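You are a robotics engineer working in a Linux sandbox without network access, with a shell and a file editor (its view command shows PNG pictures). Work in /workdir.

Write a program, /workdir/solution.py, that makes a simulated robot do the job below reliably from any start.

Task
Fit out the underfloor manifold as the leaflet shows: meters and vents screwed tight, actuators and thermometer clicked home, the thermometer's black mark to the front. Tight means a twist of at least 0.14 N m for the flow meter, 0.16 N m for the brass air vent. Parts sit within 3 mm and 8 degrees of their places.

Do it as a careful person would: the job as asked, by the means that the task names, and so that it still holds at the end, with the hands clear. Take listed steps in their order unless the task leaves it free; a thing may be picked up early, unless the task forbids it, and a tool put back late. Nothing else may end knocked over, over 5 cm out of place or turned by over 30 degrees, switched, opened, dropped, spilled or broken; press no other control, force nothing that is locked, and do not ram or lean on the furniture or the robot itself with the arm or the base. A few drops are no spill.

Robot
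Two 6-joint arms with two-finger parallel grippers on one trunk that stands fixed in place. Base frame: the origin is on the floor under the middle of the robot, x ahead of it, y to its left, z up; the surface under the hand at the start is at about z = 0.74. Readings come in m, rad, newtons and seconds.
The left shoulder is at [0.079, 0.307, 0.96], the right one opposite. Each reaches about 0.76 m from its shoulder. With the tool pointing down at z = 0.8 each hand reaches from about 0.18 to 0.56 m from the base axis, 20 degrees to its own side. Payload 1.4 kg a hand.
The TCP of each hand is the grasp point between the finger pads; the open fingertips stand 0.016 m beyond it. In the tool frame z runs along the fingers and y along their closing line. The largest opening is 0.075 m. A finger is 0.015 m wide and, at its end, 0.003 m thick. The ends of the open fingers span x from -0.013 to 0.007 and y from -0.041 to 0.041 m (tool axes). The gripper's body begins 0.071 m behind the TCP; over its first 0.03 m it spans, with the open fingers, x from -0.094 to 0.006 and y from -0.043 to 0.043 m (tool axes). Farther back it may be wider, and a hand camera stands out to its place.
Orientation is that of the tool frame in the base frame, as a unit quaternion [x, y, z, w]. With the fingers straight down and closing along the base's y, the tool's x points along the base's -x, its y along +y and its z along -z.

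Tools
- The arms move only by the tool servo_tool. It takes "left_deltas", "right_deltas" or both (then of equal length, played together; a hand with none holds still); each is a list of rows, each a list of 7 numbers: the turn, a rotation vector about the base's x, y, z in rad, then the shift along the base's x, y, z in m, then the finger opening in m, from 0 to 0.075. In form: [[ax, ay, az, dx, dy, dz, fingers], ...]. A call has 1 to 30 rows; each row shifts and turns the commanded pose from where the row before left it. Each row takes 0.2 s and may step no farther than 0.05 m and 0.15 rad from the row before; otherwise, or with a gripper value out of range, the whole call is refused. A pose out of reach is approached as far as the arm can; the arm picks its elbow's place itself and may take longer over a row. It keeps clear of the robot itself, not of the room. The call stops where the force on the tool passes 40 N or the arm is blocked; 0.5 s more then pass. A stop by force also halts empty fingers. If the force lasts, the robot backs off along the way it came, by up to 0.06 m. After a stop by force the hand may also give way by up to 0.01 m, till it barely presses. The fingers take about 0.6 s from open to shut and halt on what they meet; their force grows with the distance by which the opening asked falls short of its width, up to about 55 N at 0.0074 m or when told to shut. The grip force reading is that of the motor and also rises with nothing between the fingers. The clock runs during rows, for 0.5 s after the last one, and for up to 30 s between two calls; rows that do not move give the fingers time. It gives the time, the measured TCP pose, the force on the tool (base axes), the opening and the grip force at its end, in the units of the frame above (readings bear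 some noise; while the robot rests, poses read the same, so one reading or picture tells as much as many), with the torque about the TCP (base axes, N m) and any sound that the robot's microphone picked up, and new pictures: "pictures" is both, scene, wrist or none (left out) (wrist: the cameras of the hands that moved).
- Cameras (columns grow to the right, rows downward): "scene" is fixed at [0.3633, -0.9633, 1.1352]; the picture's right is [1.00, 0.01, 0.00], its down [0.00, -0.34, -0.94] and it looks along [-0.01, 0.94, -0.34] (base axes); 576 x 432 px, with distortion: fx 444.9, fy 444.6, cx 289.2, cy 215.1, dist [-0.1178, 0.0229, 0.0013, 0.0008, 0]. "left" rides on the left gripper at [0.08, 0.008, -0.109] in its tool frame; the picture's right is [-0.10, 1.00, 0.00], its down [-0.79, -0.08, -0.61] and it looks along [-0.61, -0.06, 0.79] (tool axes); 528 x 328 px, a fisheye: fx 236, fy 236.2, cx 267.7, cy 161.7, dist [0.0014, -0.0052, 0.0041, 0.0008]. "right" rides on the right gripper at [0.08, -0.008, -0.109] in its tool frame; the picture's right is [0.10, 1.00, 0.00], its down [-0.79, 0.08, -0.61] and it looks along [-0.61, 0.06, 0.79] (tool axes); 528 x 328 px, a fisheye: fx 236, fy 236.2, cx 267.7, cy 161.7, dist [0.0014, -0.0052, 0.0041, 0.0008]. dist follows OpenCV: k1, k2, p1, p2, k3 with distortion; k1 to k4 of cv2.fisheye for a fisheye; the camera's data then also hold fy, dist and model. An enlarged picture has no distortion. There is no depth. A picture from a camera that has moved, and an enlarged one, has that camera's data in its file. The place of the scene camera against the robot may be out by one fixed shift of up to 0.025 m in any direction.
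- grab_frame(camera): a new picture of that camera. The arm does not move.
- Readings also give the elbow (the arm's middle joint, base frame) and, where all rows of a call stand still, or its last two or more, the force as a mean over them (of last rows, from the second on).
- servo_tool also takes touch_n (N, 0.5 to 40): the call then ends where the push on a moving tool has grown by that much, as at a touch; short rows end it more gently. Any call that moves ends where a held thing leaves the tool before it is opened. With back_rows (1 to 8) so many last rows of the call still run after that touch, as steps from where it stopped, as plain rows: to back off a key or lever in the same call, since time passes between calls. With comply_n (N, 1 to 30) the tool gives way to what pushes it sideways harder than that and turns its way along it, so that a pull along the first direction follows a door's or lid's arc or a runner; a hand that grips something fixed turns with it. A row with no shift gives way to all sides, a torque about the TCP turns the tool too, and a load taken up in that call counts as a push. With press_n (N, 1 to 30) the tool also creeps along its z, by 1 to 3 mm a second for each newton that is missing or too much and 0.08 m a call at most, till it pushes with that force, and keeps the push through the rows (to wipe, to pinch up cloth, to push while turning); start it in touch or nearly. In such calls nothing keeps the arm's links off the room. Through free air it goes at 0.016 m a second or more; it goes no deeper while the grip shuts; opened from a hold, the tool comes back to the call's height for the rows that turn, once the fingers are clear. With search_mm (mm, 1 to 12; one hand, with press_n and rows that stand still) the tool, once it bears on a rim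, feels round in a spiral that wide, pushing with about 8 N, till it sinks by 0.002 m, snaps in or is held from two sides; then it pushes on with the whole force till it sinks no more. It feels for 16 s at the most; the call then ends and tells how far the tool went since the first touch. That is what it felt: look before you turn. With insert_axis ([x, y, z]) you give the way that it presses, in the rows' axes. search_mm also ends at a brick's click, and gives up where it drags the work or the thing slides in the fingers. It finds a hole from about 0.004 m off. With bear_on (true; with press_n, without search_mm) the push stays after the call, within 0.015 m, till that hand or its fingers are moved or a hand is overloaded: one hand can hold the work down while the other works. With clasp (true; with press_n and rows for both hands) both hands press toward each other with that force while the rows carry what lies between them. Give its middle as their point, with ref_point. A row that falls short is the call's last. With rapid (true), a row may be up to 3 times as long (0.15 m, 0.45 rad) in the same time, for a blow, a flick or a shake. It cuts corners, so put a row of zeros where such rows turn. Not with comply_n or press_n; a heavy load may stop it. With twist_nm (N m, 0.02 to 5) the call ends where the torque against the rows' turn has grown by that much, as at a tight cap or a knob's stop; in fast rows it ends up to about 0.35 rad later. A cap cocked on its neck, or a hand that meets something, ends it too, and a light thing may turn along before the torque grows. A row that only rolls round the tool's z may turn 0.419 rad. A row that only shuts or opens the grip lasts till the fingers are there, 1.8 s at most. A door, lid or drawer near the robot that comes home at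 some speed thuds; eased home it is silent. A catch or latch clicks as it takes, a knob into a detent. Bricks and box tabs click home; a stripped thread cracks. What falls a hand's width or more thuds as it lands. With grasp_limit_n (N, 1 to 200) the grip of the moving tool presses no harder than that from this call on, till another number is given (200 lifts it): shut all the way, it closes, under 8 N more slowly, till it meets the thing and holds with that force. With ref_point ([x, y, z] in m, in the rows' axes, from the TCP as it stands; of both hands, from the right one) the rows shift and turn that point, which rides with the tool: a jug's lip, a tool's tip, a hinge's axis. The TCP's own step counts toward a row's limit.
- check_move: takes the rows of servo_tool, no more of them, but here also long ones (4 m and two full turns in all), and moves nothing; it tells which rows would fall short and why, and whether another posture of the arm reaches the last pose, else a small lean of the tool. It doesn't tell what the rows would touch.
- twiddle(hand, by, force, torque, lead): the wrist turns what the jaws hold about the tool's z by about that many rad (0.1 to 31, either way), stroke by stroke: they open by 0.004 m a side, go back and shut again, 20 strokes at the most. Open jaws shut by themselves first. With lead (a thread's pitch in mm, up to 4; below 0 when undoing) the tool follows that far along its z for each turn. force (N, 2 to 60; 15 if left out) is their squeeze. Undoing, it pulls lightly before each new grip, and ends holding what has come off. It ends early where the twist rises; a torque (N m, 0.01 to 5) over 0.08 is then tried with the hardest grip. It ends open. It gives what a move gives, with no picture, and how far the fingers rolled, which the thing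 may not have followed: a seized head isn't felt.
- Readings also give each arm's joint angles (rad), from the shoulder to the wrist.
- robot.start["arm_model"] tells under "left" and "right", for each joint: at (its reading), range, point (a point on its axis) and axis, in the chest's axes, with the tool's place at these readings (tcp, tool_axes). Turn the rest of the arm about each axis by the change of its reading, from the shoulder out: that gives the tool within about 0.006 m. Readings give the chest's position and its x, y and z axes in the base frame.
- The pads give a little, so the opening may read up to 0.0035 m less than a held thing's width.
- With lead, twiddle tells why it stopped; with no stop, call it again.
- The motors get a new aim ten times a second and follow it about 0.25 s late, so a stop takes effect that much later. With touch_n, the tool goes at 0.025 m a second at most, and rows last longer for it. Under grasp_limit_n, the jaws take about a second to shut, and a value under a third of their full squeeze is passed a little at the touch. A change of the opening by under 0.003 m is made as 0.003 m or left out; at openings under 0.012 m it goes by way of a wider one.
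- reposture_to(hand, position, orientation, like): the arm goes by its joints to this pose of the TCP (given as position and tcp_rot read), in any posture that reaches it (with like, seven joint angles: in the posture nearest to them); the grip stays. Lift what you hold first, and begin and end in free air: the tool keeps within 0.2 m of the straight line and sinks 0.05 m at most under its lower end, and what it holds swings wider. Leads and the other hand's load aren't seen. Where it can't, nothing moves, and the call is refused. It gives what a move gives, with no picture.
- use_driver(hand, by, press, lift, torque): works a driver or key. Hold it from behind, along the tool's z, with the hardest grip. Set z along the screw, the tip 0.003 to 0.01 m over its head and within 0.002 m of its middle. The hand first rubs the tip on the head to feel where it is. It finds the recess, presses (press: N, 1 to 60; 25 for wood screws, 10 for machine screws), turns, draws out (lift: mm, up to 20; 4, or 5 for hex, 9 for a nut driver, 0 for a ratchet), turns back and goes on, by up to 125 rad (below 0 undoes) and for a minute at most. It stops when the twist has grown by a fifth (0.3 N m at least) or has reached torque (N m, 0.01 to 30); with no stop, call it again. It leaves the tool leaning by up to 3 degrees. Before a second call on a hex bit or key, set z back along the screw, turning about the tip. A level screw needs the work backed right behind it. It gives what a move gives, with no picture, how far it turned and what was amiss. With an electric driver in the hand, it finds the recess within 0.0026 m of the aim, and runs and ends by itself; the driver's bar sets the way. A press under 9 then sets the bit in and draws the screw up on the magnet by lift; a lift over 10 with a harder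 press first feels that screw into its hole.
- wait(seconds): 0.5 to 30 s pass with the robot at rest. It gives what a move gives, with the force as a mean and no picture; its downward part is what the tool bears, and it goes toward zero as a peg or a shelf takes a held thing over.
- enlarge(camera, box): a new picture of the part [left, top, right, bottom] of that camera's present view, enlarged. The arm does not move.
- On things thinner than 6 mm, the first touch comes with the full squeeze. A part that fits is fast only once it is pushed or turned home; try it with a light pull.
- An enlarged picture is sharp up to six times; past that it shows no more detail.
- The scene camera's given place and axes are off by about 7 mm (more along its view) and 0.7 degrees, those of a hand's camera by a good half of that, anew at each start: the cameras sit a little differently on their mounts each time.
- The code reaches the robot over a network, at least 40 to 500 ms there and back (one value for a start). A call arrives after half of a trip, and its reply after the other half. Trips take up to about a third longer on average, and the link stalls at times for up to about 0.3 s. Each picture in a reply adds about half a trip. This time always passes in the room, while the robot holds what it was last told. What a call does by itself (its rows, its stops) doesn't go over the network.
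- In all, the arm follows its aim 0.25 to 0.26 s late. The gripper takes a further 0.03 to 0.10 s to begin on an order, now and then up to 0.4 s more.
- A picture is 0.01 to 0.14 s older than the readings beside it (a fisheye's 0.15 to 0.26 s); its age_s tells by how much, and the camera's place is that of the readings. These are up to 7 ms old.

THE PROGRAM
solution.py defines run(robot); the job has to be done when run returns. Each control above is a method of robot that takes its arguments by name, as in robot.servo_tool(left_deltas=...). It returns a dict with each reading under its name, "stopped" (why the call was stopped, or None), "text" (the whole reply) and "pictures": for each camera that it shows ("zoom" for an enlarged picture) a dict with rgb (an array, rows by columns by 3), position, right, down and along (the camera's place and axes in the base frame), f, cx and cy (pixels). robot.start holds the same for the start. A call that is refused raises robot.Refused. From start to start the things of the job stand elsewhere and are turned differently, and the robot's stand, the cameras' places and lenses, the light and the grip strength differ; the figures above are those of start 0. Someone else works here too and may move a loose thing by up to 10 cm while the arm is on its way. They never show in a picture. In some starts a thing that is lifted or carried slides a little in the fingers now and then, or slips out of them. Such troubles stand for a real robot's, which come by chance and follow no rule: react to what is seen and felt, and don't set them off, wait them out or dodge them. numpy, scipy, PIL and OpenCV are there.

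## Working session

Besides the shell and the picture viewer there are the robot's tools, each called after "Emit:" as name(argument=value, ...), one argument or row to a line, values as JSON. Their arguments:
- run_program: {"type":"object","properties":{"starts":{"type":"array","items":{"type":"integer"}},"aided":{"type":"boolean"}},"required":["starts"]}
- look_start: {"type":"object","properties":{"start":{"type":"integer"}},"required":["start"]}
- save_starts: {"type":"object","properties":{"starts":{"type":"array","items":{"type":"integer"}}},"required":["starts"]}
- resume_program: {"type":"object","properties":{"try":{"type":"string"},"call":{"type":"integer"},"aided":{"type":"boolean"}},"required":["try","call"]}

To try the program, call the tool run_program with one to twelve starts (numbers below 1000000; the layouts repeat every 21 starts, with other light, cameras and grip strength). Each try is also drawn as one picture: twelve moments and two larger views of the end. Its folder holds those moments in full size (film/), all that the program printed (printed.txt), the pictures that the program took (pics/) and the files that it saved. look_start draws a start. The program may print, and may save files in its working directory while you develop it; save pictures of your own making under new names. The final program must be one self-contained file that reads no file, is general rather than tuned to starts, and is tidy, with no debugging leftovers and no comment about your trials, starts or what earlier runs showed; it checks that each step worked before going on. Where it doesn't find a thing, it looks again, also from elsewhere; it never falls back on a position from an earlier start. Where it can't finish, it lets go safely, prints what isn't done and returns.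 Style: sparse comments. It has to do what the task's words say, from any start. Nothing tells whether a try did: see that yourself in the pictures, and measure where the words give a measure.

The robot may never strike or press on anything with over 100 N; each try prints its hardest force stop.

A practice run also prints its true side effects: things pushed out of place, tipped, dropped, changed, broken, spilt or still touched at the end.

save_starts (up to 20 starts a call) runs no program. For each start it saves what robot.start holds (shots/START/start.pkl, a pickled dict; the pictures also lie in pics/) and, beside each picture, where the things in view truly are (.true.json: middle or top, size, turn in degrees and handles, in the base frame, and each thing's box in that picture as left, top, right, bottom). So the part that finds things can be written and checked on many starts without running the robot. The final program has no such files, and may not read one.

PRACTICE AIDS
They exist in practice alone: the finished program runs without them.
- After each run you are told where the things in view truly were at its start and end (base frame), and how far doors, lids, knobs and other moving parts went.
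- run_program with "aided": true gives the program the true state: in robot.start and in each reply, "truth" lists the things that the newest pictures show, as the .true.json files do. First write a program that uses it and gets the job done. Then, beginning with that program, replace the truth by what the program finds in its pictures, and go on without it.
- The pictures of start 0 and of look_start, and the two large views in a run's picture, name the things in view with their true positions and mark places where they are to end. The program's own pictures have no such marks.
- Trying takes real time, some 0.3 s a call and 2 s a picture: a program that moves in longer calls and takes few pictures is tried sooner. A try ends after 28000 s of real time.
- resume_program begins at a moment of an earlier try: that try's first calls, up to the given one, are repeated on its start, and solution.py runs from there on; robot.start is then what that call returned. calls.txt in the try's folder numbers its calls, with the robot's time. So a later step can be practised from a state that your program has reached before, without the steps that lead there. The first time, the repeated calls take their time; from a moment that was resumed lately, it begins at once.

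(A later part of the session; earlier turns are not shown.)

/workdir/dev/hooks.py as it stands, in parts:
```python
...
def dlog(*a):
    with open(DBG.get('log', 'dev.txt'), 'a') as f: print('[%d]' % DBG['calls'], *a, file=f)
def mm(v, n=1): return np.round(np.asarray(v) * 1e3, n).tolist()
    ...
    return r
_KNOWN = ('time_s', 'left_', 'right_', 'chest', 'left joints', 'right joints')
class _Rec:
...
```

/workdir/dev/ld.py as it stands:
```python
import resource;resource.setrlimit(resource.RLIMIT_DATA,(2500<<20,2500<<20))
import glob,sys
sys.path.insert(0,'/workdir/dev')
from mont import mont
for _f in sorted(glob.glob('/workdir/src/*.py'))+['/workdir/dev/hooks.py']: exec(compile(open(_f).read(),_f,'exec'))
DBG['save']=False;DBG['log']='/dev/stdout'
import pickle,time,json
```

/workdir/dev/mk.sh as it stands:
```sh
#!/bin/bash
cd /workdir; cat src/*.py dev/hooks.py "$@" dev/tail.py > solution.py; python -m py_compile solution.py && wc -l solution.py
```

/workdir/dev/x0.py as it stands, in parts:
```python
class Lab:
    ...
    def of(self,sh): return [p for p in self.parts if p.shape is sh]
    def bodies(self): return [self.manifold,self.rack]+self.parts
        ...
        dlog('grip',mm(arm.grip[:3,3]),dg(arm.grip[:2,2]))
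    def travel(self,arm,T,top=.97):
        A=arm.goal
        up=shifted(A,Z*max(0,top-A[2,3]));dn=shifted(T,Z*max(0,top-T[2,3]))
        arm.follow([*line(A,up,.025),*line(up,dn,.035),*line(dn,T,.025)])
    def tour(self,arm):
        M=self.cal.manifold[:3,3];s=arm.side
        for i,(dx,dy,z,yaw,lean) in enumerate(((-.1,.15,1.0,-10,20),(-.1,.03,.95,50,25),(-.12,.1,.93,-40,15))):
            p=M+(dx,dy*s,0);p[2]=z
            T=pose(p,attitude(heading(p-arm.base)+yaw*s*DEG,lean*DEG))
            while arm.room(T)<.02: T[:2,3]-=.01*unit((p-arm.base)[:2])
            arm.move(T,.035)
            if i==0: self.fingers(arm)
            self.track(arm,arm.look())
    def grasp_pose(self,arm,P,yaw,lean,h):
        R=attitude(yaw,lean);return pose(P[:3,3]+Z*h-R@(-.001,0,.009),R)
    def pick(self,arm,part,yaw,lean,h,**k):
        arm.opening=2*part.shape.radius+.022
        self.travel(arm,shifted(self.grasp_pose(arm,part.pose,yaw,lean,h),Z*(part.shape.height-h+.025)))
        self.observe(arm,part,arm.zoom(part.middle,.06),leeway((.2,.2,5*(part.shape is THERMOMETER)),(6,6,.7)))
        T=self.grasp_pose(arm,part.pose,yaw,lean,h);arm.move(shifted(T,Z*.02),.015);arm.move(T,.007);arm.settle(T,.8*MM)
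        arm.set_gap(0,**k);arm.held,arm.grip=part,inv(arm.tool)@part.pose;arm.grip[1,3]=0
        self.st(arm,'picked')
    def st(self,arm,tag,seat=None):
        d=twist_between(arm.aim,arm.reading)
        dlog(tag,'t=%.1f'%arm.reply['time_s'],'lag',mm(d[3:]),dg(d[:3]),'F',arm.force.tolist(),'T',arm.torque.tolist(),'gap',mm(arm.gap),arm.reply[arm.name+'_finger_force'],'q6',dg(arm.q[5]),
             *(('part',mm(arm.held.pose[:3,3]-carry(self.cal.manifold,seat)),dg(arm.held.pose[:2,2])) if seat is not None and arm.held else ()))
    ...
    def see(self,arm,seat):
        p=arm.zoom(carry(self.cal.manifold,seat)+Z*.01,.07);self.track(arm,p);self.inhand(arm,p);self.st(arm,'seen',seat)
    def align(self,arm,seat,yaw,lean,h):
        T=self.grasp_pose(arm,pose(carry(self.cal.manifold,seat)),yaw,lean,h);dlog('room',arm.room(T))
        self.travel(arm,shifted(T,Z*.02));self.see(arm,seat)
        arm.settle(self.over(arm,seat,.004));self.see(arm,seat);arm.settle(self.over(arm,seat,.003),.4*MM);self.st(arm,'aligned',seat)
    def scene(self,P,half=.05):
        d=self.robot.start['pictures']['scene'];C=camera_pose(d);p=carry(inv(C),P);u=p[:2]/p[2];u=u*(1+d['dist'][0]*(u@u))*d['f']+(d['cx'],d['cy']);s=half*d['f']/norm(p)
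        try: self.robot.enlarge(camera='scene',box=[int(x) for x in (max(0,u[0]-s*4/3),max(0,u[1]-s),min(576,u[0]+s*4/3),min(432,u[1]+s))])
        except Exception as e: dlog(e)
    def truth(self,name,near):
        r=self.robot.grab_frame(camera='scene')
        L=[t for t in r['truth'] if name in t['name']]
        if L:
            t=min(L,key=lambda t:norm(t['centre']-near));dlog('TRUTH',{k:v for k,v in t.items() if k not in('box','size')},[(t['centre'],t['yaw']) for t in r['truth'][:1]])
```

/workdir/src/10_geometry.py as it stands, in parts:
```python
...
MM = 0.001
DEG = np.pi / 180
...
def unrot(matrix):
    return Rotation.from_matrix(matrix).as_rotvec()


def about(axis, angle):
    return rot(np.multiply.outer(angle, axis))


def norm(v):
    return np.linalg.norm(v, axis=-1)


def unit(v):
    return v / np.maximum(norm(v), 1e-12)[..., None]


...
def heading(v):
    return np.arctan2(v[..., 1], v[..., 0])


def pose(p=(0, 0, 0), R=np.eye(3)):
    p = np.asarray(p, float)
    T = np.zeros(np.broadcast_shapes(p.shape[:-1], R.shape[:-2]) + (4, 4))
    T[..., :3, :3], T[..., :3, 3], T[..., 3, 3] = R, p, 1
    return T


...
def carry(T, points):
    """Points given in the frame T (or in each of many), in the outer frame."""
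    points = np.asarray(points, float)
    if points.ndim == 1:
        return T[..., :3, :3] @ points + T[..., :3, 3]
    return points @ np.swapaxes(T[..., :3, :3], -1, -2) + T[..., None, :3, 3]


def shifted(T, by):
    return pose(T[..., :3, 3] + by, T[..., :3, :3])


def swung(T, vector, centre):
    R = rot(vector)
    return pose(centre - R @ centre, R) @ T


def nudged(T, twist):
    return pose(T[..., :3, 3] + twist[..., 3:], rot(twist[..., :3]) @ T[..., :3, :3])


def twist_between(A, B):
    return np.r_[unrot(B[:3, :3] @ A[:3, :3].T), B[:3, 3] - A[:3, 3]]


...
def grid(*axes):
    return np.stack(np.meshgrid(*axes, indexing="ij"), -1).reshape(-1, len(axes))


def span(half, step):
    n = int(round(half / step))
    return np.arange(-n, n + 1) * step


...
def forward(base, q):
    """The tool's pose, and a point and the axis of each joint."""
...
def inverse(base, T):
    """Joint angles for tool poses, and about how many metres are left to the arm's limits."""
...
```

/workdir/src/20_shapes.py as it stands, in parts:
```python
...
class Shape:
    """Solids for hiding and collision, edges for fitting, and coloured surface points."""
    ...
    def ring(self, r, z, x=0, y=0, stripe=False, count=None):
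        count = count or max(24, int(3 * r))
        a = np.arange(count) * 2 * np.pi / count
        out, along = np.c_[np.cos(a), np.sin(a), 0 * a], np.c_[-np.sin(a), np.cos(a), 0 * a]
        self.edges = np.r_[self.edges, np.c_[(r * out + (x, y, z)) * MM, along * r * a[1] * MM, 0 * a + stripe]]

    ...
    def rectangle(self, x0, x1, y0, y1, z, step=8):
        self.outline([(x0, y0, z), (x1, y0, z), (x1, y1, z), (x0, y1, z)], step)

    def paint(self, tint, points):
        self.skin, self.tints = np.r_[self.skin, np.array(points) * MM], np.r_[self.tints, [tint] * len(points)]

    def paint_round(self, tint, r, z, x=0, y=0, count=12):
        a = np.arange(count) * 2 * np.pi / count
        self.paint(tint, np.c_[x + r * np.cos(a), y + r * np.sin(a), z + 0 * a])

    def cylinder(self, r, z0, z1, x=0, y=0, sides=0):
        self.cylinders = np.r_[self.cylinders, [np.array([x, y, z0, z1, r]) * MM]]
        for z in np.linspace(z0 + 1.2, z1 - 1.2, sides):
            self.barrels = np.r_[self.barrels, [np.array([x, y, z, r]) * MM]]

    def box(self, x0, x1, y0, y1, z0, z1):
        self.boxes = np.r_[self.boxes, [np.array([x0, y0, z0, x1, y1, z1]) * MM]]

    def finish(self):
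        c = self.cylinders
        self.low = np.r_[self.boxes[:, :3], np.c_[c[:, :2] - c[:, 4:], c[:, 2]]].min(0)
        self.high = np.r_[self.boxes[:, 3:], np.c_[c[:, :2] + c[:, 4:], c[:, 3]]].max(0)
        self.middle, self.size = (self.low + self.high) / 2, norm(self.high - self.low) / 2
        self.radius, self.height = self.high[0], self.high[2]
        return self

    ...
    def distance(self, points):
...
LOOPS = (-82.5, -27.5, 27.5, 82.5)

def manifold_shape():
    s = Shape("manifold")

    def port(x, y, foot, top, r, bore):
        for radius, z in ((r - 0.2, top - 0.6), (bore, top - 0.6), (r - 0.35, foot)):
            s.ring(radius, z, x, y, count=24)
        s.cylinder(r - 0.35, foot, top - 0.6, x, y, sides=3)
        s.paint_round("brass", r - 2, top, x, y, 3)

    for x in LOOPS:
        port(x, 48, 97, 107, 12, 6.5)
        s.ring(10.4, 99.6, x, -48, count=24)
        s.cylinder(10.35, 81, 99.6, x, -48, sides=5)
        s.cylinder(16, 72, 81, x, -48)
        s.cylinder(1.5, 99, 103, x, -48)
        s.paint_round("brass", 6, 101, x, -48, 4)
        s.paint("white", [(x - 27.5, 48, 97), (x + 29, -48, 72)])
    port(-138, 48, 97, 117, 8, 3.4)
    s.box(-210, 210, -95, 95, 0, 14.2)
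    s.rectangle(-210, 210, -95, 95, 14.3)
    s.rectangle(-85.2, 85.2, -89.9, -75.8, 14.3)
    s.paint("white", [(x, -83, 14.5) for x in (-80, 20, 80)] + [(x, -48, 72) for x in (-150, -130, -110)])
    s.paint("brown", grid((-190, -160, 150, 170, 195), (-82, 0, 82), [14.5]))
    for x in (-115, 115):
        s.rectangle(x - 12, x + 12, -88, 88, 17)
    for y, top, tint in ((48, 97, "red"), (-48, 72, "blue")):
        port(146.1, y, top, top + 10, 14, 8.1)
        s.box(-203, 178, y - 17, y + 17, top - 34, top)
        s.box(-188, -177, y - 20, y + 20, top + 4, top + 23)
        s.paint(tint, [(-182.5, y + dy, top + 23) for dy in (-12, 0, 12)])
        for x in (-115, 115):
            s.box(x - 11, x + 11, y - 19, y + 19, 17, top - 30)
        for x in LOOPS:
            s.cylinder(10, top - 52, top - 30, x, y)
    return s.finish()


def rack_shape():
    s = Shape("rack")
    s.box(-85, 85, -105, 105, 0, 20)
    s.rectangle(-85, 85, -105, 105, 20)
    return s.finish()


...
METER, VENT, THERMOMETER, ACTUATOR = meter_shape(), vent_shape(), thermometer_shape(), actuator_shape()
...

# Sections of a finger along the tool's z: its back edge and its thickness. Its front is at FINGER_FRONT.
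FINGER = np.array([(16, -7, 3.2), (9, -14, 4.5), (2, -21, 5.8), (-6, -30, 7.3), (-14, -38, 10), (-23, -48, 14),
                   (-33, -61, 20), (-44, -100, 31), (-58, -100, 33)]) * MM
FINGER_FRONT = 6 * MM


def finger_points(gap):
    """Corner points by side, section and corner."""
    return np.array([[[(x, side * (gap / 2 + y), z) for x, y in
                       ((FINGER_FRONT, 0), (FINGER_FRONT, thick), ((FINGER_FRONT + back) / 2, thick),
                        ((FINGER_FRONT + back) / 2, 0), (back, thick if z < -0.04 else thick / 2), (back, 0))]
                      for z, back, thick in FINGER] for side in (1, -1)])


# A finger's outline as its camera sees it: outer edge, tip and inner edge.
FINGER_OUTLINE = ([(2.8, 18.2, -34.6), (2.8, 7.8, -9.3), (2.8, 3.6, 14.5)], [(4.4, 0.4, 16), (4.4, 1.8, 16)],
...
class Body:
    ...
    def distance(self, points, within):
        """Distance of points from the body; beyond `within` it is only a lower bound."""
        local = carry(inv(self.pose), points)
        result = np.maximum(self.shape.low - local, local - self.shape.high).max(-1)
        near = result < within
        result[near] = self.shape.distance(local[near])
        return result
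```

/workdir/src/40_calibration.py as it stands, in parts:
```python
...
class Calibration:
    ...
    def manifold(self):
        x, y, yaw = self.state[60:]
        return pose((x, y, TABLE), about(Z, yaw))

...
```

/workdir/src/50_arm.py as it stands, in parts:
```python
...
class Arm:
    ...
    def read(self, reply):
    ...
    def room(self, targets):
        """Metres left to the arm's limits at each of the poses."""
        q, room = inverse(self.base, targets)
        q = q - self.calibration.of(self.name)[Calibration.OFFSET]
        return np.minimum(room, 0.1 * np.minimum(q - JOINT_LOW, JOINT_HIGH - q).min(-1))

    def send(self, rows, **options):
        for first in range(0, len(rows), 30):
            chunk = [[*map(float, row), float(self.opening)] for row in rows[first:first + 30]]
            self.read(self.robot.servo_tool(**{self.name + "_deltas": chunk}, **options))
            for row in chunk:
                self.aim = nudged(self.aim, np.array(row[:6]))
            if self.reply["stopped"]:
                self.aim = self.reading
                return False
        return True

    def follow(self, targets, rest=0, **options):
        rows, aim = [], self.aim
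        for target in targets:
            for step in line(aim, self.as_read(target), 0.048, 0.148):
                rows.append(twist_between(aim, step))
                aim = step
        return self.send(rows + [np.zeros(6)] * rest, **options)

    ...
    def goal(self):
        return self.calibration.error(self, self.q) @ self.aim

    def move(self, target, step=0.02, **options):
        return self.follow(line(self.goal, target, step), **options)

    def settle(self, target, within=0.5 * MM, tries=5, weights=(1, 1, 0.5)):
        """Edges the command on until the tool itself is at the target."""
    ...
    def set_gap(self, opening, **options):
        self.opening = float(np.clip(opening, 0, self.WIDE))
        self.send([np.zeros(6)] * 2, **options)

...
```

```bash
cd /workdir; cut -c1-330 runs/007_start18/dev.txt
```

```text
[4]    fit#1 fingertips s=0.85 n=178 u=2 d=[4.7, 2.5, -0.8] [0.2, -0.1, 0.0]
[5]    fit#2 manifold s=0.69 n=365 u=2 d=[-27.0, 7.7, -13.5] [0.7, 4.4, -0.5]
[9]    fit#3 manifold s=0.72 n=444 u=6 d=[0.7, 2.6, -1.9] [0.0, 0.9, 1.0]
[13]    fit#4 manifold s=0.67 n=347 u=11 d=[-3.1, -1.9, -0.2] [0.3, 0.3, -1.0]
[17]    fit#5 flow meter s=0.65 n=207 u=4 d=[13.8, 7.9, -1.8] [0.4, -0.4, -0.0]
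[23] picked t=22.5 lag [1.2, -1.5, 0.2] [-0.5, -0.1, -0.7] F [-0.85, -0.31, 0.01] T [-0.01, -0.01, -0.05] gap 23.6 55.1 q6 7.7
[23] room 0.016772297457270536
[24]    ! servo_tool stopped=None ['left hand out of reach, approached as far as the arm can: row 17 (row 17: joint 4 at its end (1 is at the shoulder); short by 0.032 m and 0.017 rad)']
[27]    fit#6 manifold s=0.74 n=248 u=1 d=[1.4, 0.8, -1.5] [0.2, -0.0, -0.1]
[27]    fit#7 flow meter s=0.00 n=0 u=0 d=[0.0, 0.0, 0.0] [0.0, 0.0, 0.0]
[27] grip [1.4, 0.0, 26.8] [-0.0, -0.0]
[27] seen t=26.6 lag [-29.7, 90.2, 73.4] [-0.5, -0.6, 2.6] F [-0.3, -0.2, -1.4] T [-0.05, -0.04, 0.02] gap 23.6 55.1 q6 -22.9 part [-32.6, 92.9, 95.1] [-0.5, 0.0]
[35]    fit#8 manifold s=0.73 n=178 u=3 d=[1.4, -1.5, 1.2] [0.0, -0.2, -0.2]
[35]    fit#9 flow meter s=0.70 n=224 u=0 d=[-0.9, -0.0, 0.3] [-0.1, 0.5, -0.0]
[35] grip [2.4, 0.2, 26.5] [-0.6, -0.0]
[35] seen t=34.8 lag [-30.1, 90.0, 74.2] [-0.3, -0.5, 2.7] F [0.8, -1.3, -0.3] T [0.0, 0.01, -0.05] gap 23.6 55.3 q6 -33.3 part [-1.6, 1.0, 2.0] [0.6, 0.2]
[40] aligned t=40.0 lag [-32.0, 90.3, 71.9] [-0.2, 0.4, 2.4] F [3.1, -1.2, -0.5] T [0.01, 0.01, -0.02] gap 23.6 54.8 q6 -33.6 part [-0.2, -0.7, 3.3] [-0.1, -0.2]
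[42] down t=41.4 lag [-31.6, 90.3, 73.7] [-0.2, 0.4, 2.4] F [-0.32, 0.41, -0.79] T [-0.02, -0.05, -0.02] gap 23.6 55.0 q6 -33.6 part [0.2, -0.7, 3.2] [0.0, -0.1]
[43] down t=42.8 lag [-32.0, 90.9, 72.6] [-0.2, 0.4, 2.5] F [1.79, -0.75, -0.81] T [0.01, 0.03, -0.02] gap 23.6 55.4 q6 -33.6 part [-0.3, -0.0, 0.0] [0.0, -0.1]
[44] down t=44.2 lag [-31.6, 90.2, 72.8] [-0.2, 0.3, 2.4] F [0.52, -0.46, -0.92] T [0.04, 0.05, -0.03] gap 23.6 55.0 q6 -33.6 part [0.5, 0.1, -1.7] [-0.1, -0.1]
[45] down t=45.5 lag [-31.6, 90.6, 73.3] [-0.2, 0.2, 2.4] F [4.2, -1.16, 1.55] T [0.0, 0.11, -0.02] gap 23.6 54.9 q6 -33.6 part [0.6, 0.5, -3.2] [-0.2, -0.1]
[46] down t=46.9 lag [-31.6, 90.7, 74.9] [-0.2, 0.2, 2.5] F [4.38, -0.69, 4.0] T [0.07, 0.09, 0.0] gap 23.6 55.3 q6 -33.6 part [0.2, -0.2, -3.6] [-0.2, -0.1]
[48]    fit#10 manifold s=0.75 n=175 u=1 d=[-0.7, -0.4, -0.5] [-0.0, 0.1, -0.1]
[48]    fit#11 flow meter s=0.72 n=224 u=0 d=[-0.5, -0.1, 0.0] [-0.3, 1.2, -0.0]
[48] grip [2.9, 0.2, 26.5] [-1.9, 0.0]
[48] seen t=46.9 lag [-31.7, 90.6, 74.5] [-0.3, 0.1, 2.5] F [4.38, -0.69, 4.0] T [0.07, 0.09, 0.0] gap 23.6 55.3 q6 -33.6 part [0.1, 0.1, -3.4] [0.9, 0.2]
[49] TRUTH {'name': 'flow meter', 'centre': [0.46, 0.11, 0.88], 'yaw': -77.0, 'tilt': 0, 'foot_top_z': [0.847, 0.913]} [([0.417, 0.025, 0.8], -87.0)]
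[51]    ! twiddle stopped=None ['fingers rolled: 3.997', 'strokes: 3']
[51] twiddle t=66.2 lag [-26.9, 85.8, 70.6] [-1.0, -0.5, -43.0] F [-1.84, 1.3, -0.42] T [0.03, 0.01, 0.04] gap 37.4 0.0 q6 7.5 part [6.0, -2.7, -6.9] [0.1, -1.3]
[52] TRUTH {'name': 'flow meter', 'centre': [0.46, 0.11, 0.879], 'yaw': 77.0, 'tilt': 0, 'foot_top_z': [0.846, 0.912]} [([0.417, 0.025, 0.8], -87.0)]
[53]    ! twiddle stopped=None ['fingers rolled: 3.997', 'strokes: 3']
[53] twiddle t=85.8 lag [-30.8, 87.2, 64.4] [-2.4, -0.8, -89.6] F [2.65, -1.87, 0.28] T [-0.02, 0.03, 0.0] gap 37.9 0.1 q6 50.7 part [3.6, 0.7, -11.4] [-1.3, -1.9]
[54] TRUTH {'name': 'flow meter', 'centre': [0.46, 0.11, 0.878], 'yaw': -141.0, 'tilt': 0, 'foot_top_z': [0.845, 0.911]} [([0.417, 0.025, 0.8], -87.0)]
[55]    ! twiddle stopped=the twist at the wrist rose to the torque asked for ['fingers rolled: 2.723', 'strokes: 3', 'stopped: the twist at the wrist rose to the torque asked for']
[55] twiddle t=114.3 lag [-30.5, 83.9, 59.7] [-3.5, -0.5, -76.6] F [-1.17, 0.65, -0.59] T [-0.01, 0.0, 0.0] gap 38.7 0.2 q6 38.5 part [2.8, -3.9, -16.8] [0.2, -1.0]
[56] TRUTH {'name': 'flow meter', 'centre': [0.46, 0.11, 0.877], 'yaw': 43.0, 'tilt': 0, 'foot_top_z': [0.844, 0.91]} [([0.417, 0.025, 0.8], -87.0)]
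[58]    fit#12 manifold s=0.68 n=230 u=5 d=[-0.6, 2.3, -0.3] [0.2, 0.7, -0.1]
[58]    fit#13 flow meter s=0.45 n=200 u=5 d=[-0.5, 1.7, 1.1] [3.7, 2.9, 0.0]
[58] grip [4.6, 0.4, 25.3] [-6.4, 1.1]
[58] seen t=114.3 lag [-30.9, 84.1, 58.9] [-3.3, -0.4, -76.6] F [-1.17, 0.65, -0.59] T [-0.01, 0.0, 0.0] gap 38.7 0.2 q6 38.5 part [1.4, -3.9, -15.7] [2.5, -4.6]
[60] open t=116.8 lag [-29.6, 83.4, 60.7] [-3.4, -0.7, -76.5] F [-1.85, 0.9, 0.19] T [-0.02, -0.03, 0.0] gap 41.5 0.1 q6 38.5 part [2.7, -4.7, -14.0] [2.4, -4.4]
[61]    ! servo_tool stopped=None ['left hand out of reach, approached as far as the arm can: row 4 (row 4: joint 4 at its end (1 is at the shoulder); short by 0.02 m and 0.0 rad)']
[61] up t=118.2 lag [-0.5, 0.4, -24.5] [-0.1, -0.1, -0.1] F [2.5, -1.0, -0.1] T [0.01, 0.01, -0.04] gap 41.5 0.0 q6 38.6
[62] TRUTH {'name': 'flow meter', 'centre': [0.46, 0.11, 0.877], 'yaw': 43.0, 'tilt': 0, 'foot_top_z': [0.844, 0.91]} [([0.417, 0.025, 0.8], -87.0)]
[63]    ! servo_tool stopped=None ['left hand out of reach, approached as far as the arm can: row 1 (row 1: joint 4 at its end (1 is at the shoulder); short by 0.009 m and 0.0 rad)']
[65]    fit#14 flow meter s=0.00 n=0 u=0 d=[0.0, 0.0, 0.0] [0.0, 0.0, 0.0]
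[68]    ! servo_tool stopped=stopped in row 26 (left hand): the arm was blocked (hand on something outside); the commanded pose is now the measured one ['stops so far: 1', 'stopped in row 26 (left hand): the arm was blocked (hand on something outside); the commanded pose is now the measured one']
[69]    ! servo_tool stopped=stopped in row 21 (left hand): the arm was blocked (hand on something outside); the commanded pose is now the measured one ['stops so far: 2', 'stopped in row 21 (left hand): the arm was blocked (hand on something outside); the commanded pose is now the measured one']
[70]    ! servo_tool stopped=stopped in row 20 (left hand): the arm was blocked (hand on something outside); the commanded pose is now the measured one ['stops so far: 3', 'stopped in row 20 (left hand): the arm was blocked (hand on something outside); the commanded pose is now the measured one']
[71]    ! servo_tool stopped=stopped in row 15 (left hand): the arm was blocked (hand on something outside); the commanded pose is now the measured one ['stops so far: 4', 'stopped in row 15 (left hand): the arm was blocked (hand on something outside); the commanded pose is now the measured one']
[72]    ! servo_tool stopped=stopped in row 15 (left hand): the arm was blocked (hand on something outside); the commanded pose is now the measured one ['stops so far: 5', 'stopped in row 15 (left hand): the arm was blocked (hand on something outside); the commanded pose is now the measured one']
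[73]    ! servo_tool stopped=None ['stops so far: 5']
[73] picked t=144.9 lag [-2.9, 3.2, -3.2] [1.2, 0.8, 0.3] F [0.15, -0.81, 0.61] T [-0.03, -0.03, 0.0] gap 0.0 39.7 q6 -9.7
[73] room -0.021587880370801196
[74]    ! servo_tool stopped=None ['left hand out of reach, approached as far as the arm can: row 10 (row 10: joint 4 at its end (1 is at the shoulder); short by 0.02 m and 0.07 rad)', 'stops so far: 5']
[77]    fit#15 manifold s=0.16 n=157 u=6 d=[6.2, -3.6, 4.2] [-0.5, -0.9, -0.0]
[77]    fit#16 flow meter s=0.11 n=153 u=0 d=[0.0, 0.0, 0.0] [-0.0, 0.2, -0.0]
[77] grip [16.6, 0.0, 18.7] [-2.3, -35.4]
[77] seen t=147.6 lag [-14.8, 54.8, 36.9] [-7.7, -2.7, 4.6] F [-3.1, 0.6, -0.6] T [-0.07, -0.03, 0.01] gap 0.0 39.7 q6 -27.2 part [-31.6, 52.4, 96.4] [5.1, -28.6]
[78]    ! servo_tool stopped=None ['stops so far: 5']
[79]    ! servo_tool stopped=None ['stops so far: 5']
[80]    ! servo_tool stopped=None ['stops so far: 5']
[81]    ! servo_tool stopped=None ['stops so far: 5']
[82]    ! servo_tool stopped=None ['stops so far: 5']
[84]    fit#17 manifold s=0.23 n=264 u=4 d=[4.3, -1.7, 3.7] [-0.3, -0.6, -0.1]
[84]    fit#18 flow meter s=0.21 n=202 u=2 d=[1.7, 0.9, 1.0] [-0.3, 1.7, -1.3]
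[84] grip [16.6, 0.0, 18.7] [-2.3, -35.4]
[84] seen t=155.6 lag [-16.1, 56.8, 38.2] [-6.6, -0.1, 4.9] F [0.4, -0.7, 1.5] T [0.04, 0.0, 0.01] gap 0.0 39.2 q6 -29.0 part [0.6, -0.9, 3.3] [0.2, -1.5]
[85]    ! servo_tool stopped=None ['stops so far: 5']
[86]    ! servo_tool stopped=None ['stops so far: 5']
[87]    ! servo_tool stopped=None ['stops so far: 5']
[88]    ! servo_tool stopped=None ['stops so far: 5']
[89]    ! servo_tool stopped=None ['stops so far: 5']
[89] aligned t=160.8 lag [-15.1, 56.2, 35.5] [-7.6, -0.2, 4.8] F [2.7, -0.5, -0.5] T [-0.03, 0.0, -0.01] gap 0.0 40.0 q6 -28.9 part [1.1, -1.0, 5.0] [-0.4, 0.4]
[91]    ! servo_tool stopped=None ['stops so far: 5']
[91] down t=162.3 lag [-16.0, 56.5, 36.4] [-7.5, -0.0, 4.8] F [2.12, -0.36, -0.06] T [0.01, -0.04, 0.01] gap 0.0 39.3 q6 -28.9 part [0.2, -0.6, 3.9] [-0.3, 0.3]
[92]    ! servo_tool stopped=None ['stops so far: 5']
[92] down t=163.6 lag [-16.3, 56.7, 38.0] [-7.5, 0.1, 4.8] F [1.39, -0.13, 0.39] T [0.01, 0.01, -0.03] gap 0.0 39.7 q6 -28.9 part [-0.2, -0.5, 3.5] [-0.2, 0.3]
[93]    ! servo_tool stopped=None ['stops so far: 5']
[93] down t=165.0 lag [-17.4, 57.2, 38.5] [-7.4, 0.4, 4.8] F [0.95, -0.25, 0.6] T [0.0, 0.03, -0.01] gap 0.0 39.7 q6 -28.9 part [-1.4, 0.1, 2.0] [0.2, 0.2]
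[94]    ! servo_tool stopped=None ['stops so far: 5']
[94] down t=166.4 lag [-18.1, 56.8, 38.8] [-7.4, 0.3, 4.8] F [1.0, -0.15, 0.59] T [0.02, 0.0, 0.01] gap 0.0 40.0 q6 -28.9 part [-2.1, -0.3, 0.3] [0.0, 0.2]
[95]    ! servo_tool stopped=None ['stops so far: 5']
[95] down t=167.7 lag [-17.5, 56.8, 39.8] [-7.5, 0.1, 4.8] F [-0.74, -0.16, 0.82] T [0.01, 0.04, -0.03] gap 0.0 40.0 q6 -28.9 part [-1.4, -0.3, -0.7] [-0.2, 0.3]
[97]    fit#19 manifold s=0.22 n=259 u=3 d=[3.7, -1.8, 3.4] [-0.2, -0.5, -0.0]
[97]    fit#20 flow meter s=0.18 n=210 u=0 d=[-0.3, 0.1, 0.1] [0.1, -0.0, 0.0]
[97] grip [16.6, 0.0, 18.7] [-2.3, -35.4]
[97] seen t=167.7 lag [-17.5, 56.6, 39.7] [-7.5, 0.2, 4.8] F [-0.74, -0.16, 0.82] T [0.01, 0.04, -0.03] gap 0.0 40.0 q6 -28.9 part [-1.3, -0.5, -0.8] [-0.1, 0.3]
[98] TRUTH {'name': 'flow meter', 'centre': [0.439, 0.205, 0.877], 'yaw': 53.0, 'tilt': 0, 'foot_top_z': [0.844, 0.91]} [([0.411, 0.114, 0.8], -77.0)]
[100]    ! twiddle stopped=the jaws are shut, and hold nothing ['stops so far: 5', 'fingers rolled: 0.0', 'strokes: 0', 'stopped: the jaws are shut, and hold nothing']
[100] twiddle t=171.3 lag [-17.5, 56.8, 39.8] [-7.5, 0.1, 4.8] F [-1.04, 0.16, 0.73] T [0.0, 0.01, 0.02] gap 0.0 39.4 q6 -28.9 part [-1.4, -0.3, -0.7] [-0.2, 0.3]
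[101] TRUTH {'name': 'flow meter', 'centre': [0.439, 0.205, 0.877], 'yaw': 53.0, 'tilt': 0, 'foot_top_z': [0.844, 0.91]} [([0.411, 0.114, 0.8], -77.0)]
[103]    fit#21 manifold s=0.22 n=259 u=3 d=[3.8, -1.7, 3.4] [-0.2, -0.5, 0.0]
[103]    fit#22 flow meter s=0.19 n=211 u=0 d=[-0.4, 0.1, 0.2] [0.1, 0.2, -0.1]
[103] grip [16.6, 0.0, 18.7] [-2.3, -35.4]
[103] seen t=171.3 lag [-17.5, 56.6, 39.7] [-7.5, 0.2, 4.8] F [-1.04, 0.16, 0.73] T [0.0, 0.01, 0.02] gap 0.0 39.4 q6 -28.9 part [-1.3, -0.5, -0.8] [-0.1, 0.3]
[105]    ! servo_tool stopped=None ['stops so far: 5']
[105] open t=173.9 lag [-16.6, 55.1, 41.2] [-8.2, 0.2, 4.8] F [-2.0, 0.01, 1.08] T [0.04, 0.05, -0.02] gap 41.5 0.1 q6 -29.1 part [-0.4, -1.9, 0.6] [-0.1, 0.9]
[106]    ! servo_tool stopped=None ['stops so far: 5']
[106] up t=175.2 lag [4.1, -0.5, -4.9] [-0.0, -0.7, 0.1] F [0.2, -0.3, -0.7] T [-0.05, -0.01, -0.02] gap 41.9 0.1 q6 -29.1
[107] TRUTH {'name': 'flow meter', 'centre': [0.439, 0.205, 0.877], 'yaw': 53.0, 'tilt': 0, 'foot_top_z': [0.844, 0.91]} [([0.411, 0.114, 0.8], -77.0)]
[107] real time 205.80670356750488 cpu 14.183934891
```

View /workdir/runs/007_start18/film.png

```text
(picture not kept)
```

```bash
cd /workdir && python - <<'EOF'
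s=open('src/20_shapes.py').read()
a=s.index('def manifold_shape');b=s.index('def rack_shape')
s=s[:a]+'''def manifold_shape():
    s = Shape("manifold")

    def port(x, y, foot, top, r, bore):
        for radius, z in ((r - 0.2, top), (bore, top), (r - 0.35, foot + 0.5)):
            s.ring(radius, z, x, y, count=24)
        s.cylinder(r - 0.35, foot, top, x, y, sides=3)
        s.paint_round("brass", r - 2, top, x, y, 3)

    for x in LOOPS:
        port(x, 48, 100, 110, 12, 6.5)
        s.ring(10.4, 103.2, x, -48, count=24)
        s.cylinder(10.35, 84.5, 103.2, x, -48, sides=5)
        s.cylinder(16, 75, 84.5, x, -48)
        s.cylinder(1.5, 103, 106.5, x, -48)
        s.paint_round("brass", 6, 104, x, -48, 4)
        s.paint("white", [(x - 27.5, 48, 100), (x + 29, -48, 75)])
    port(-138, 48, 100, 120, 8, 3.4)
    s.box(-210, 210, -95, 95, 0, 17.9)
    s.rectangle(-210, 210, -95, 95, 18)
    s.rectangle(-85.2, 85.2, -89.9, -75.8, 18)
    s.paint("white", [(x, -83, 18) for x in (-80, 20, 80)] + [(x, -48, 75) for x in (-150, -130, -110)])
    s.paint("brown", grid((-190, -160, 150, 170, 195), (-82, 0, 82), [18]))
    for x in (-115, 115):
        s.rectangle(x - 12, x + 12, -88, 88, 20.6)
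    for y, top, tint in ((48, 100, "red"), (-48, 75, "blue")):
        port(146.1, y, top, top + 10, 14, 8.1)
        s.box(-203, 178, y - 17, y + 17, top - 34, top)
        s.box(-188, -177, y - 20, y + 20, top, top + 20)
        s.paint(tint, [(-182.5, y + dy, top + 20) for dy in (-12, 0, 12)])
        for x in (-115, 115):
            s.box(x - 11, x + 11, y - 19, y + 19, 20, top - 30)
        for x in LOOPS:
            s.cylinder(10, top - 52, top - 30, x, y)
    return s.finish()


'''+s[b:]
a=s.index('def finger_points');b=s.index("# A finger's outline")
s=s[:a]+'''def sheet(a, b, c, d, step):
    """Points over the four-cornered patch between the lines ab and cd."""
    a, b, c, d = np.array([a, b, c, d], float)
    rows = int(max(norm(c - a), norm(d - b)) / step) + 2
    return np.vstack([np.linspace(p, q, int(norm(q - p) / step) + 2)
                      for p, q in zip(np.linspace(a, c, rows), np.linspace(b, d, rows))])


def finger_cloud():
    sections = [[(6, 0, z), (6, thick, z), ((6 + back) / 2, thick, z), (back, thick if z < -40 else thick / 2, z), (back, 0, z)]
                for z, back, thick in FINGER]
    return np.unique(np.vstack([sheet(p[i - 1], p[i], q[i - 1], q[i], 7 if p[0][2] > -10 else 11).round(1)
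                                for p, q in zip(sections, sections[1:]) for i in range(5)]), axis=0) * MM


def palm_cloud():
    angles = np.arange(12) * np.pi / 6
    motors = [(-44 + 33 * np.cos(a), 33 * np.sin(a), z) for a in angles for z in range(-100, -280, -22)]
    return np.vstack([grid(np.linspace(-94, 6, 9), span(48, 12), [-60]), grid((-94, -44, 6), span(48, 16), (-75, -90)),
                      motors, grid(range(0, 80, 10), (-10, 10), [-120]), grid((72, 90, 108), (-20, 0, 20), (-104, -140))]) * MM


FINGER_CLOUD, PALM_CLOUD = finger_cloud(), palm_cloud()


def hand_cloud(gap):
    finger = FINGER_CLOUD + (0, gap / 2, 0)
    return np.vstack([finger, finger * (1, -1, 1), PALM_CLOUD])


'''+s[b:]
s=s.replace("(-58, -100, 33)]) * MM\nFINGER_FRONT = 6 * MM\n","(-58, -100, 33)])\n").replace(" Its front is at FINGER_FRONT.","")
open('src/20_shapes.py','w').write(s)

s=open('src/50_arm.py').read()
s=s.replace('''            if self.reply["stopped"]:''','''            if self.reply["stopped"] or "out of reach" in self.reply["text"]:''')
s=s.replace('''    def send(self''','''    def aloft(self, T, height):
        """The nearest pose in reach that is over T at this height or more, leaning out and drawn in as needed."""
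        out = unit((T[:3, 3] - self.base) * (1, 1, 0))
        lean, pull = grid(np.arange(0, 70, 3) * DEG, np.arange(0, 0.3, 0.015)).T
        poses = pose([*T[:2, 3], max(height, T[2, 3])] - np.outer(pull, out), about(np.cross(out, Z), lean) @ T[:3, :3])
        return poses[np.argmin(lean + 8 * pull + 10 * (self.room(poses) < 5 * MM))]

    def sweep(self, corners):
        """Poses along the way through the corners that is straight for the joints, slower toward its ends."""
        q = inverse(self.base, np.array(corners))[0]
        poses = forward(self.base, np.vstack([np.linspace(a, b, 60) for a, b in zip(q, q[1:])]))[0]
        turns = norm(unrot(poses[1:, :3, :3] @ poses[:-1, :3, :3].swapaxes(1, 2)))
        rows = np.cumsum(np.maximum(norm(np.diff(poses[:, :3, 3], axis=0)) / 0.036, turns / 0.13))
        count = int(rows[-1]) + 2
        speeds = np.minimum(1, 0.5 * np.minimum(np.arange(1, count + 1), np.arange(count, 0, -1)))
        return poses[1:][np.searchsorted(rows, np.cumsum(speeds) / speeds.sum() * rows[-1] - 1e-9)]

    def send(self''')
open('src/50_arm.py','w').write(s)

s=open('dev/x0.py').read()
a=s.index('    def travel');b=s.index('    def tour')
s=s[:a]+'''    def clearance(self,poses,cloud,ignore=(),within=.02):
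        points=carry(poses,cloud);flat=points.reshape(-1,3);low,high=flat.min(0),flat.max(0)
        d=np.full(len(flat),within)
        for b in self.bodies():
            if b not in ignore and norm(b.middle-np.clip(b.middle,low,high))<b.shape.size+within: d=np.minimum(d,b.distance(flat,within))
        return d.reshape(points.shape[:-1]).min(-1)
    def travel(self,arm,T):
        cloud=hand_cloud(max(arm.gap,arm.opening))
        if arm.held: cloud=np.r_[cloud,carry(arm.grip,arm.held.shape.edges[:,:3])]
        A=arm.goal
        for z in (.84,.88,.92,.95,.98,1.01):
            path=arm.sweep([A,arm.aloft(A,z),arm.aloft(T,z),T]);c=self.clearance(path,cloud,[arm.held])
            if c.min()>min(.015,c[0]-.001,c[-1]-.001): break
        dlog('travel',z,len(path),mm(c.min()));assert arm.follow(path)
'''+s[b:]
s=s.replace("arm.move(T,.035)","self.travel(arm,T)").replace("        self.st(arm,'picked')","        self.st(arm,'picked');arm.move(shifted(arm.goal,Z*.04),.01)")
s=s.replace("dlog('TRUTH',{k:v for k,v in t.items() if k not in('box','size')},","dlog('TRUTH',[v for k,v in t.items() if k not in('box','size','name')],")
s+='''    def put(self,arm,seat,n=5):
        for i in range(n):
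            arm.send([np.r_[0,0,0,0,0,-.001]]*2+[np.zeros(6)]*2);self.st(arm,'down',seat)
    def plan(self,arm,seat,h,leans,part,gap,stroke=True):
        S=pose(carry(self.cal.manifold,seat));best=None
        for lean in leans:
            yaws=heading(S[:3,3]-arm.base)+span(110,5)*DEG
            T=np.array([self.grasp_pose(arm,S,y,lean*DEG,h) for y in yaws])
            c=self.clearance(T,hand_cloud(gap),[part])
            ok=(arm.room(T)>.006)&(arm.room(shifted(T,Z*.03))>.005)&(c>.003)
            dlog(lean,''.join('#' if o else '.' for o in ok))
            for k,g in itertools.groupby(range(len(ok)),lambda i:ok[i]):
                g=list(g)
                if k and (best is None or len(g)>best[0]): best=(len(g),yaws[g[0]],yaws[g[-1]],lean*DEG)
        return best[1:]
'''
open('dev/x0.py','w').write(s)
s=open('dev/hooks.py').read()
s=s.replace("'right joints')","'right joints', 'stops so far', 'stopped')")
open('dev/hooks.py','w').write(s)
EOF
cat > dev/e2.py <<'EOF'
def run(robot):
    L=Lab(robot);a=L.arms['left'];L.tour(a)
    jobs=[(L.of(METER)[0],.018,(LOOPS[0],48,110),(5,),'meter'),(L.of(METER)[2],.018,(LOOPS[1],48,110),(25,),'meter')] if L.cal.manifold[0,3]<.43 else [(L.of(VENT)[0],.035,(146.1,-48,85),(35,),'vent'),(L.of(METER)[0],.05,(LOOPS[0],48,110),(25,),'meter')]
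    for part,h,seat,leans,nm in jobs:
        seat=np.array(seat)*MM;S=carry(L.cal.manifold,seat);w=.014 if h>.04 else 2*part.shape.radius
        y0,y1,lean=L.plan(a,seat,h-.005,leans,part,w+.008)
        L.pick(a,part,heading(part.pose[:3,1]),lean,h)
        L.align(a,seat,y1,lean,h);L.put(a,seat,4);L.truth(nm,S)
        G=lambda y,dz:L.grasp_pose(a,pose(carry(L.cal.manifold,seat)+Z*dz),y,lean,h)
        n=int((y1-y0)/.14)+1;dz=-.003
        for i in range(14):
            if i:
                a.set_gap(w+.007);a.held=None;a.follow([G(y,dz) for y in np.linspace(y0,y1,n+1)[1:]]);a.settle(G(y1,dz),.8*MM,2);a.set_gap(0);a.held=part;L.st(a,'shut',seat)
            off=twist_between(G(y1,dz),a.goal);drop=.0018*(y1-y0)/2/np.pi
            ok=a.follow([nudged(G(y1+(y0-y1)*t,dz-drop*t),off*(0,0,0,1,1,1)) for t in np.linspace(0,1,n+1)[1:]],twist_nm=.2);dz-=drop;L.st(a,'turned',seat);L.truth(nm,S)
            if not ok: break
        L.see(a,seat)
        for i in range(12):
            a.follow([swung(a.goal,-.04*Z,S)]);L.st(a,'more',seat)
            if i%4==3: L.truth(nm,S)
        a.set_gap(w+.012);a.held=None;L.st(a,'open');L.scene(S+Z*.03)
        a.follow([a.aloft(a.goal,a.goal[2,3]+z) for z in (.015,.03,.045,.06)]);L.truth(nm,S);part.pose=pose(S-.006*Z)
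EOF
dev/mk.sh dev/x0.py dev/e2.py; python -c "
import json
for s in range(20):
  t=json.load(open(f'shots/{s}/pics/000_scene.true.json'))['things'][0]; print(s,t['centre'],t['yaw'],end='; ')
exec(open('dev/ld.py').read());print(len(hand_cloud(.03)))"
```

```text
1077 solution.py
0 [0.518, -0.005, 0.8] -91.0; 1 [0.541, 0.026, 0.8] -92.0; 2 [0.572, 0.009, 0.8] -91.0; 3 [0.494, 0.077, 0.8] -94.0; 4 [0.502, 0.047, 0.8] -107.0; 5 [0.505, -0.01, 0.8] -88.0; 6 [0.455, 0.118, 0.8] -91.0; 7 [0.562, 0.028, 0.8] -90.0; 8 [0.549, 0.058, 0.8] -96.0; 9 [0.61, 0.0, 0.8] -90.0; 10 [0.484, -0.044, 0.8] -77.0; 11 [0.549, 0.007, 0.8] -97.0; 12 [0.537, 0.111, 0.8] -84.0; 13 [0.517, 0.009, 0.8] -93.0; 14 [0.532, 0.117, 0.8] -89.0; 15 [0.515, 0.02, 0.8] -89.0; 16 [0.505, 0.123, 0.8] -90.0; 17 [0.502, 0.016, 0.8] -89.0; 18 [0.417, 0.025, 0.8] -87.0; 19 [0.49, 0.131, 0.8] -87.0; 917
```

Emit:
run_program(
  starts=[18,6],
  aided=true,
)

```text
start 18: the program ran to its end; ended at 312 s after 240 calls; force stops 0; side effects: none; picture: runs/008_start18/film.png
truly, at the start (base frame, m): underfloor manifold middle [0.417, 0.025, 0.8], turned -87.0 degrees; red locking collar middle [0.275, 0.329, 0.749], turned 1.0 degrees; red locking collar middle [0.608, 0.078, 0.749], turned -140.0 degrees; red locking collar middle [0.247, 0.053, 0.749], turned 49.0 degrees; red locking collar middle [0.266, 0.124, 0.749], turned -98.0 degrees; grey adapter ring middle [0.564, -0.395, 0.747], turned 42.0 degrees; grey adapter ring middle [0.718, -0.191, 0.747], turned -68.0 degrees; grey adapter ring middle [0.249, -0.193, 0.747], turned -119.0 degrees; grey adapter ring middle [0.643, -0.181, 0.747], turned -166.0 degrees; flow meter middle [0.344, 0.449, 0.787], turned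 -70.0 degrees; flow meter middle [0.401, 0.47, 0.787], turned -70.0 degrees; flow meter middle [0.363, 0.398, 0.787], turned -70.0 degrees; flow meter middle [0.42, 0.418, 0.787], turned -70.0 degrees; brass air vent middle [0.388, 0.345, 0.784], turned -70.0 degrees; brass air vent middle [0.454, 0.369, 0.784], turned -70.0 degrees; dial thermometer middle [0.488, 0.464, 0.761], turned -70.0 degrees
truly, at the end (base frame, m): underfloor manifold middle [0.417, 0.026, 0.8], turned -87.0 degrees; red locking collar middle [0.275, 0.329, 0.749], turned 1.0 degrees; red locking collar middle [0.608, 0.078, 0.749], turned -140.0 degrees; red locking collar middle [0.247, 0.053, 0.749], turned 49.0 degrees; red locking collar middle [0.266, 0.124, 0.749], turned -98.0 degrees; grey adapter ring middle [0.564, -0.395, 0.747], turned 42.0 degrees; grey adapter ring middle [0.718, -0.191, 0.747], turned -68.0 degrees; grey adapter ring middle [0.249, -0.193, 0.747], turned -119.0 degrees; grey adapter ring middle [0.643, -0.181, 0.747], turned -166.0 degrees; flow meter middle [0.46, 0.111, 0.875], turned -7.0 degrees; flow meter middle [0.401, 0.47, 0.787], turned -70.0 degrees; flow meter middle [0.464, 0.056, 0.875], turned -71.0 degrees; flow meter middle [0.42, 0.418, 0.787], turned -70.0 degrees; brass air vent middle [0.388, 0.345, 0.784], turned -70.0 degrees; brass air vent middle [0.454, 0.369, 0.784], turned -70.0 degrees; dial thermometer middle [0.488, 0.464, 0.761], turned -70.0 degrees

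start 6: the program ran to its end; ended at 32 s after 22 calls; force stops 0; side effects: ufh vent0 is still touched; picture: runs/008_start6/film.png
truly, at the start (base frame, m): underfloor manifold middle [0.455, 0.118, 0.8], turned -91.0 degrees; red locking collar middle [0.267, 0.138, 0.749], turned -32.0 degrees; red locking collar middle [0.591, 0.139, 0.749], turned 144.0 degrees; red locking collar middle [0.249, -0.053, 0.749], turned -68.0 degrees; red locking collar middle [0.3, -0.109, 0.749], turned 95.0 degrees; grey adapter ring middle [0.224, 0.052, 0.747], turned -116.0 degrees; grey adapter ring middle [0.294, -0.17, 0.747], turned 125.0 degrees; grey adapter ring middle [0.656, -0.353, 0.747], turned -72.0 degrees; flow meter middle [0.342, 0.518, 0.787], turned -77.0 degrees; flow meter middle [0.4, 0.531, 0.787], turned -77.0 degrees; flow meter middle [0.354, 0.464, 0.787], turned -77.0 degrees; flow meter middle [0.412, 0.477, 0.787], turned -77.0 degrees; brass air vent middle [0.371, 0.408, 0.784], turned -77.0 degrees; brass air vent middle [0.44, 0.424, 0.784], turned -77.0 degrees; dial thermometer middle [0.486, 0.514, 0.761], turned -77.0 degrees; white actuator middle [0.443, -0.154, 0.765], turned -96.0 degrees
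truly, at the end (base frame, m): underfloor manifold middle [0.455, 0.118, 0.8], turned -91.0 degrees; red locking collar middle [0.267, 0.138, 0.749], turned -32.0 degrees; red locking collar middle [0.591, 0.139, 0.749], turned 144.0 degrees; red locking collar middle [0.249, -0.053, 0.749], turned -68.0 degrees; red locking collar middle [0.3, -0.109, 0.749], turned 95.0 degrees; grey adapter ring middle [0.224, 0.052, 0.747], turned -116.0 degrees; grey adapter ring middle [0.294, -0.17, 0.747], turned 125.0 degrees; grey adapter ring middle [0.656, -0.353, 0.747], turned -72.0 degrees; flow meter middle [0.342, 0.518, 0.787], turned -77.0 degrees; flow meter middle [0.4, 0.531, 0.787], turned -77.0 degrees; flow meter middle [0.354, 0.464, 0.787], turned -77.0 degrees; flow meter middle [0.412, 0.477, 0.787], turned -77.0 degrees; brass air vent middle [0.431, 0.018, 0.879], turned -49.0 degrees; brass air vent middle [0.44, 0.424, 0.784], turned -77.0 degrees; dial thermometer middle [0.486, 0.514, 0.761], turned -77.0 degrees; white actuator middle [0.443, -0.154, 0.765], turned -96.0 degrees
Traceback (most recent call last):
  File "solution.py", line 1075, in run
    try: _run(_Rec(robot))
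         ~~~~^^^^^^^^^^^^^
  File "solution.py", line 1057, in run
    L.align(a,seat,y1,lean,h);L.put(a,seat,4);L.truth(nm,S)
    ~~~~~~~^^^^^^^^^^^^^^^^^^
  File "solution.py", line 1024, in align
    self.travel(arm,shifted(T,Z*.02));self.see(arm,seat)
    ~~~~~~~~~~~^^^^^^^^^^^^^^^^^^^^^^
  File "solution.py", line 994, in travel
    dlog('travel',z,len(path),mm(c.min()));assert arm.follow(path)
                                                  ~~~~~~~~~~^^^^^^
AssertionError
```

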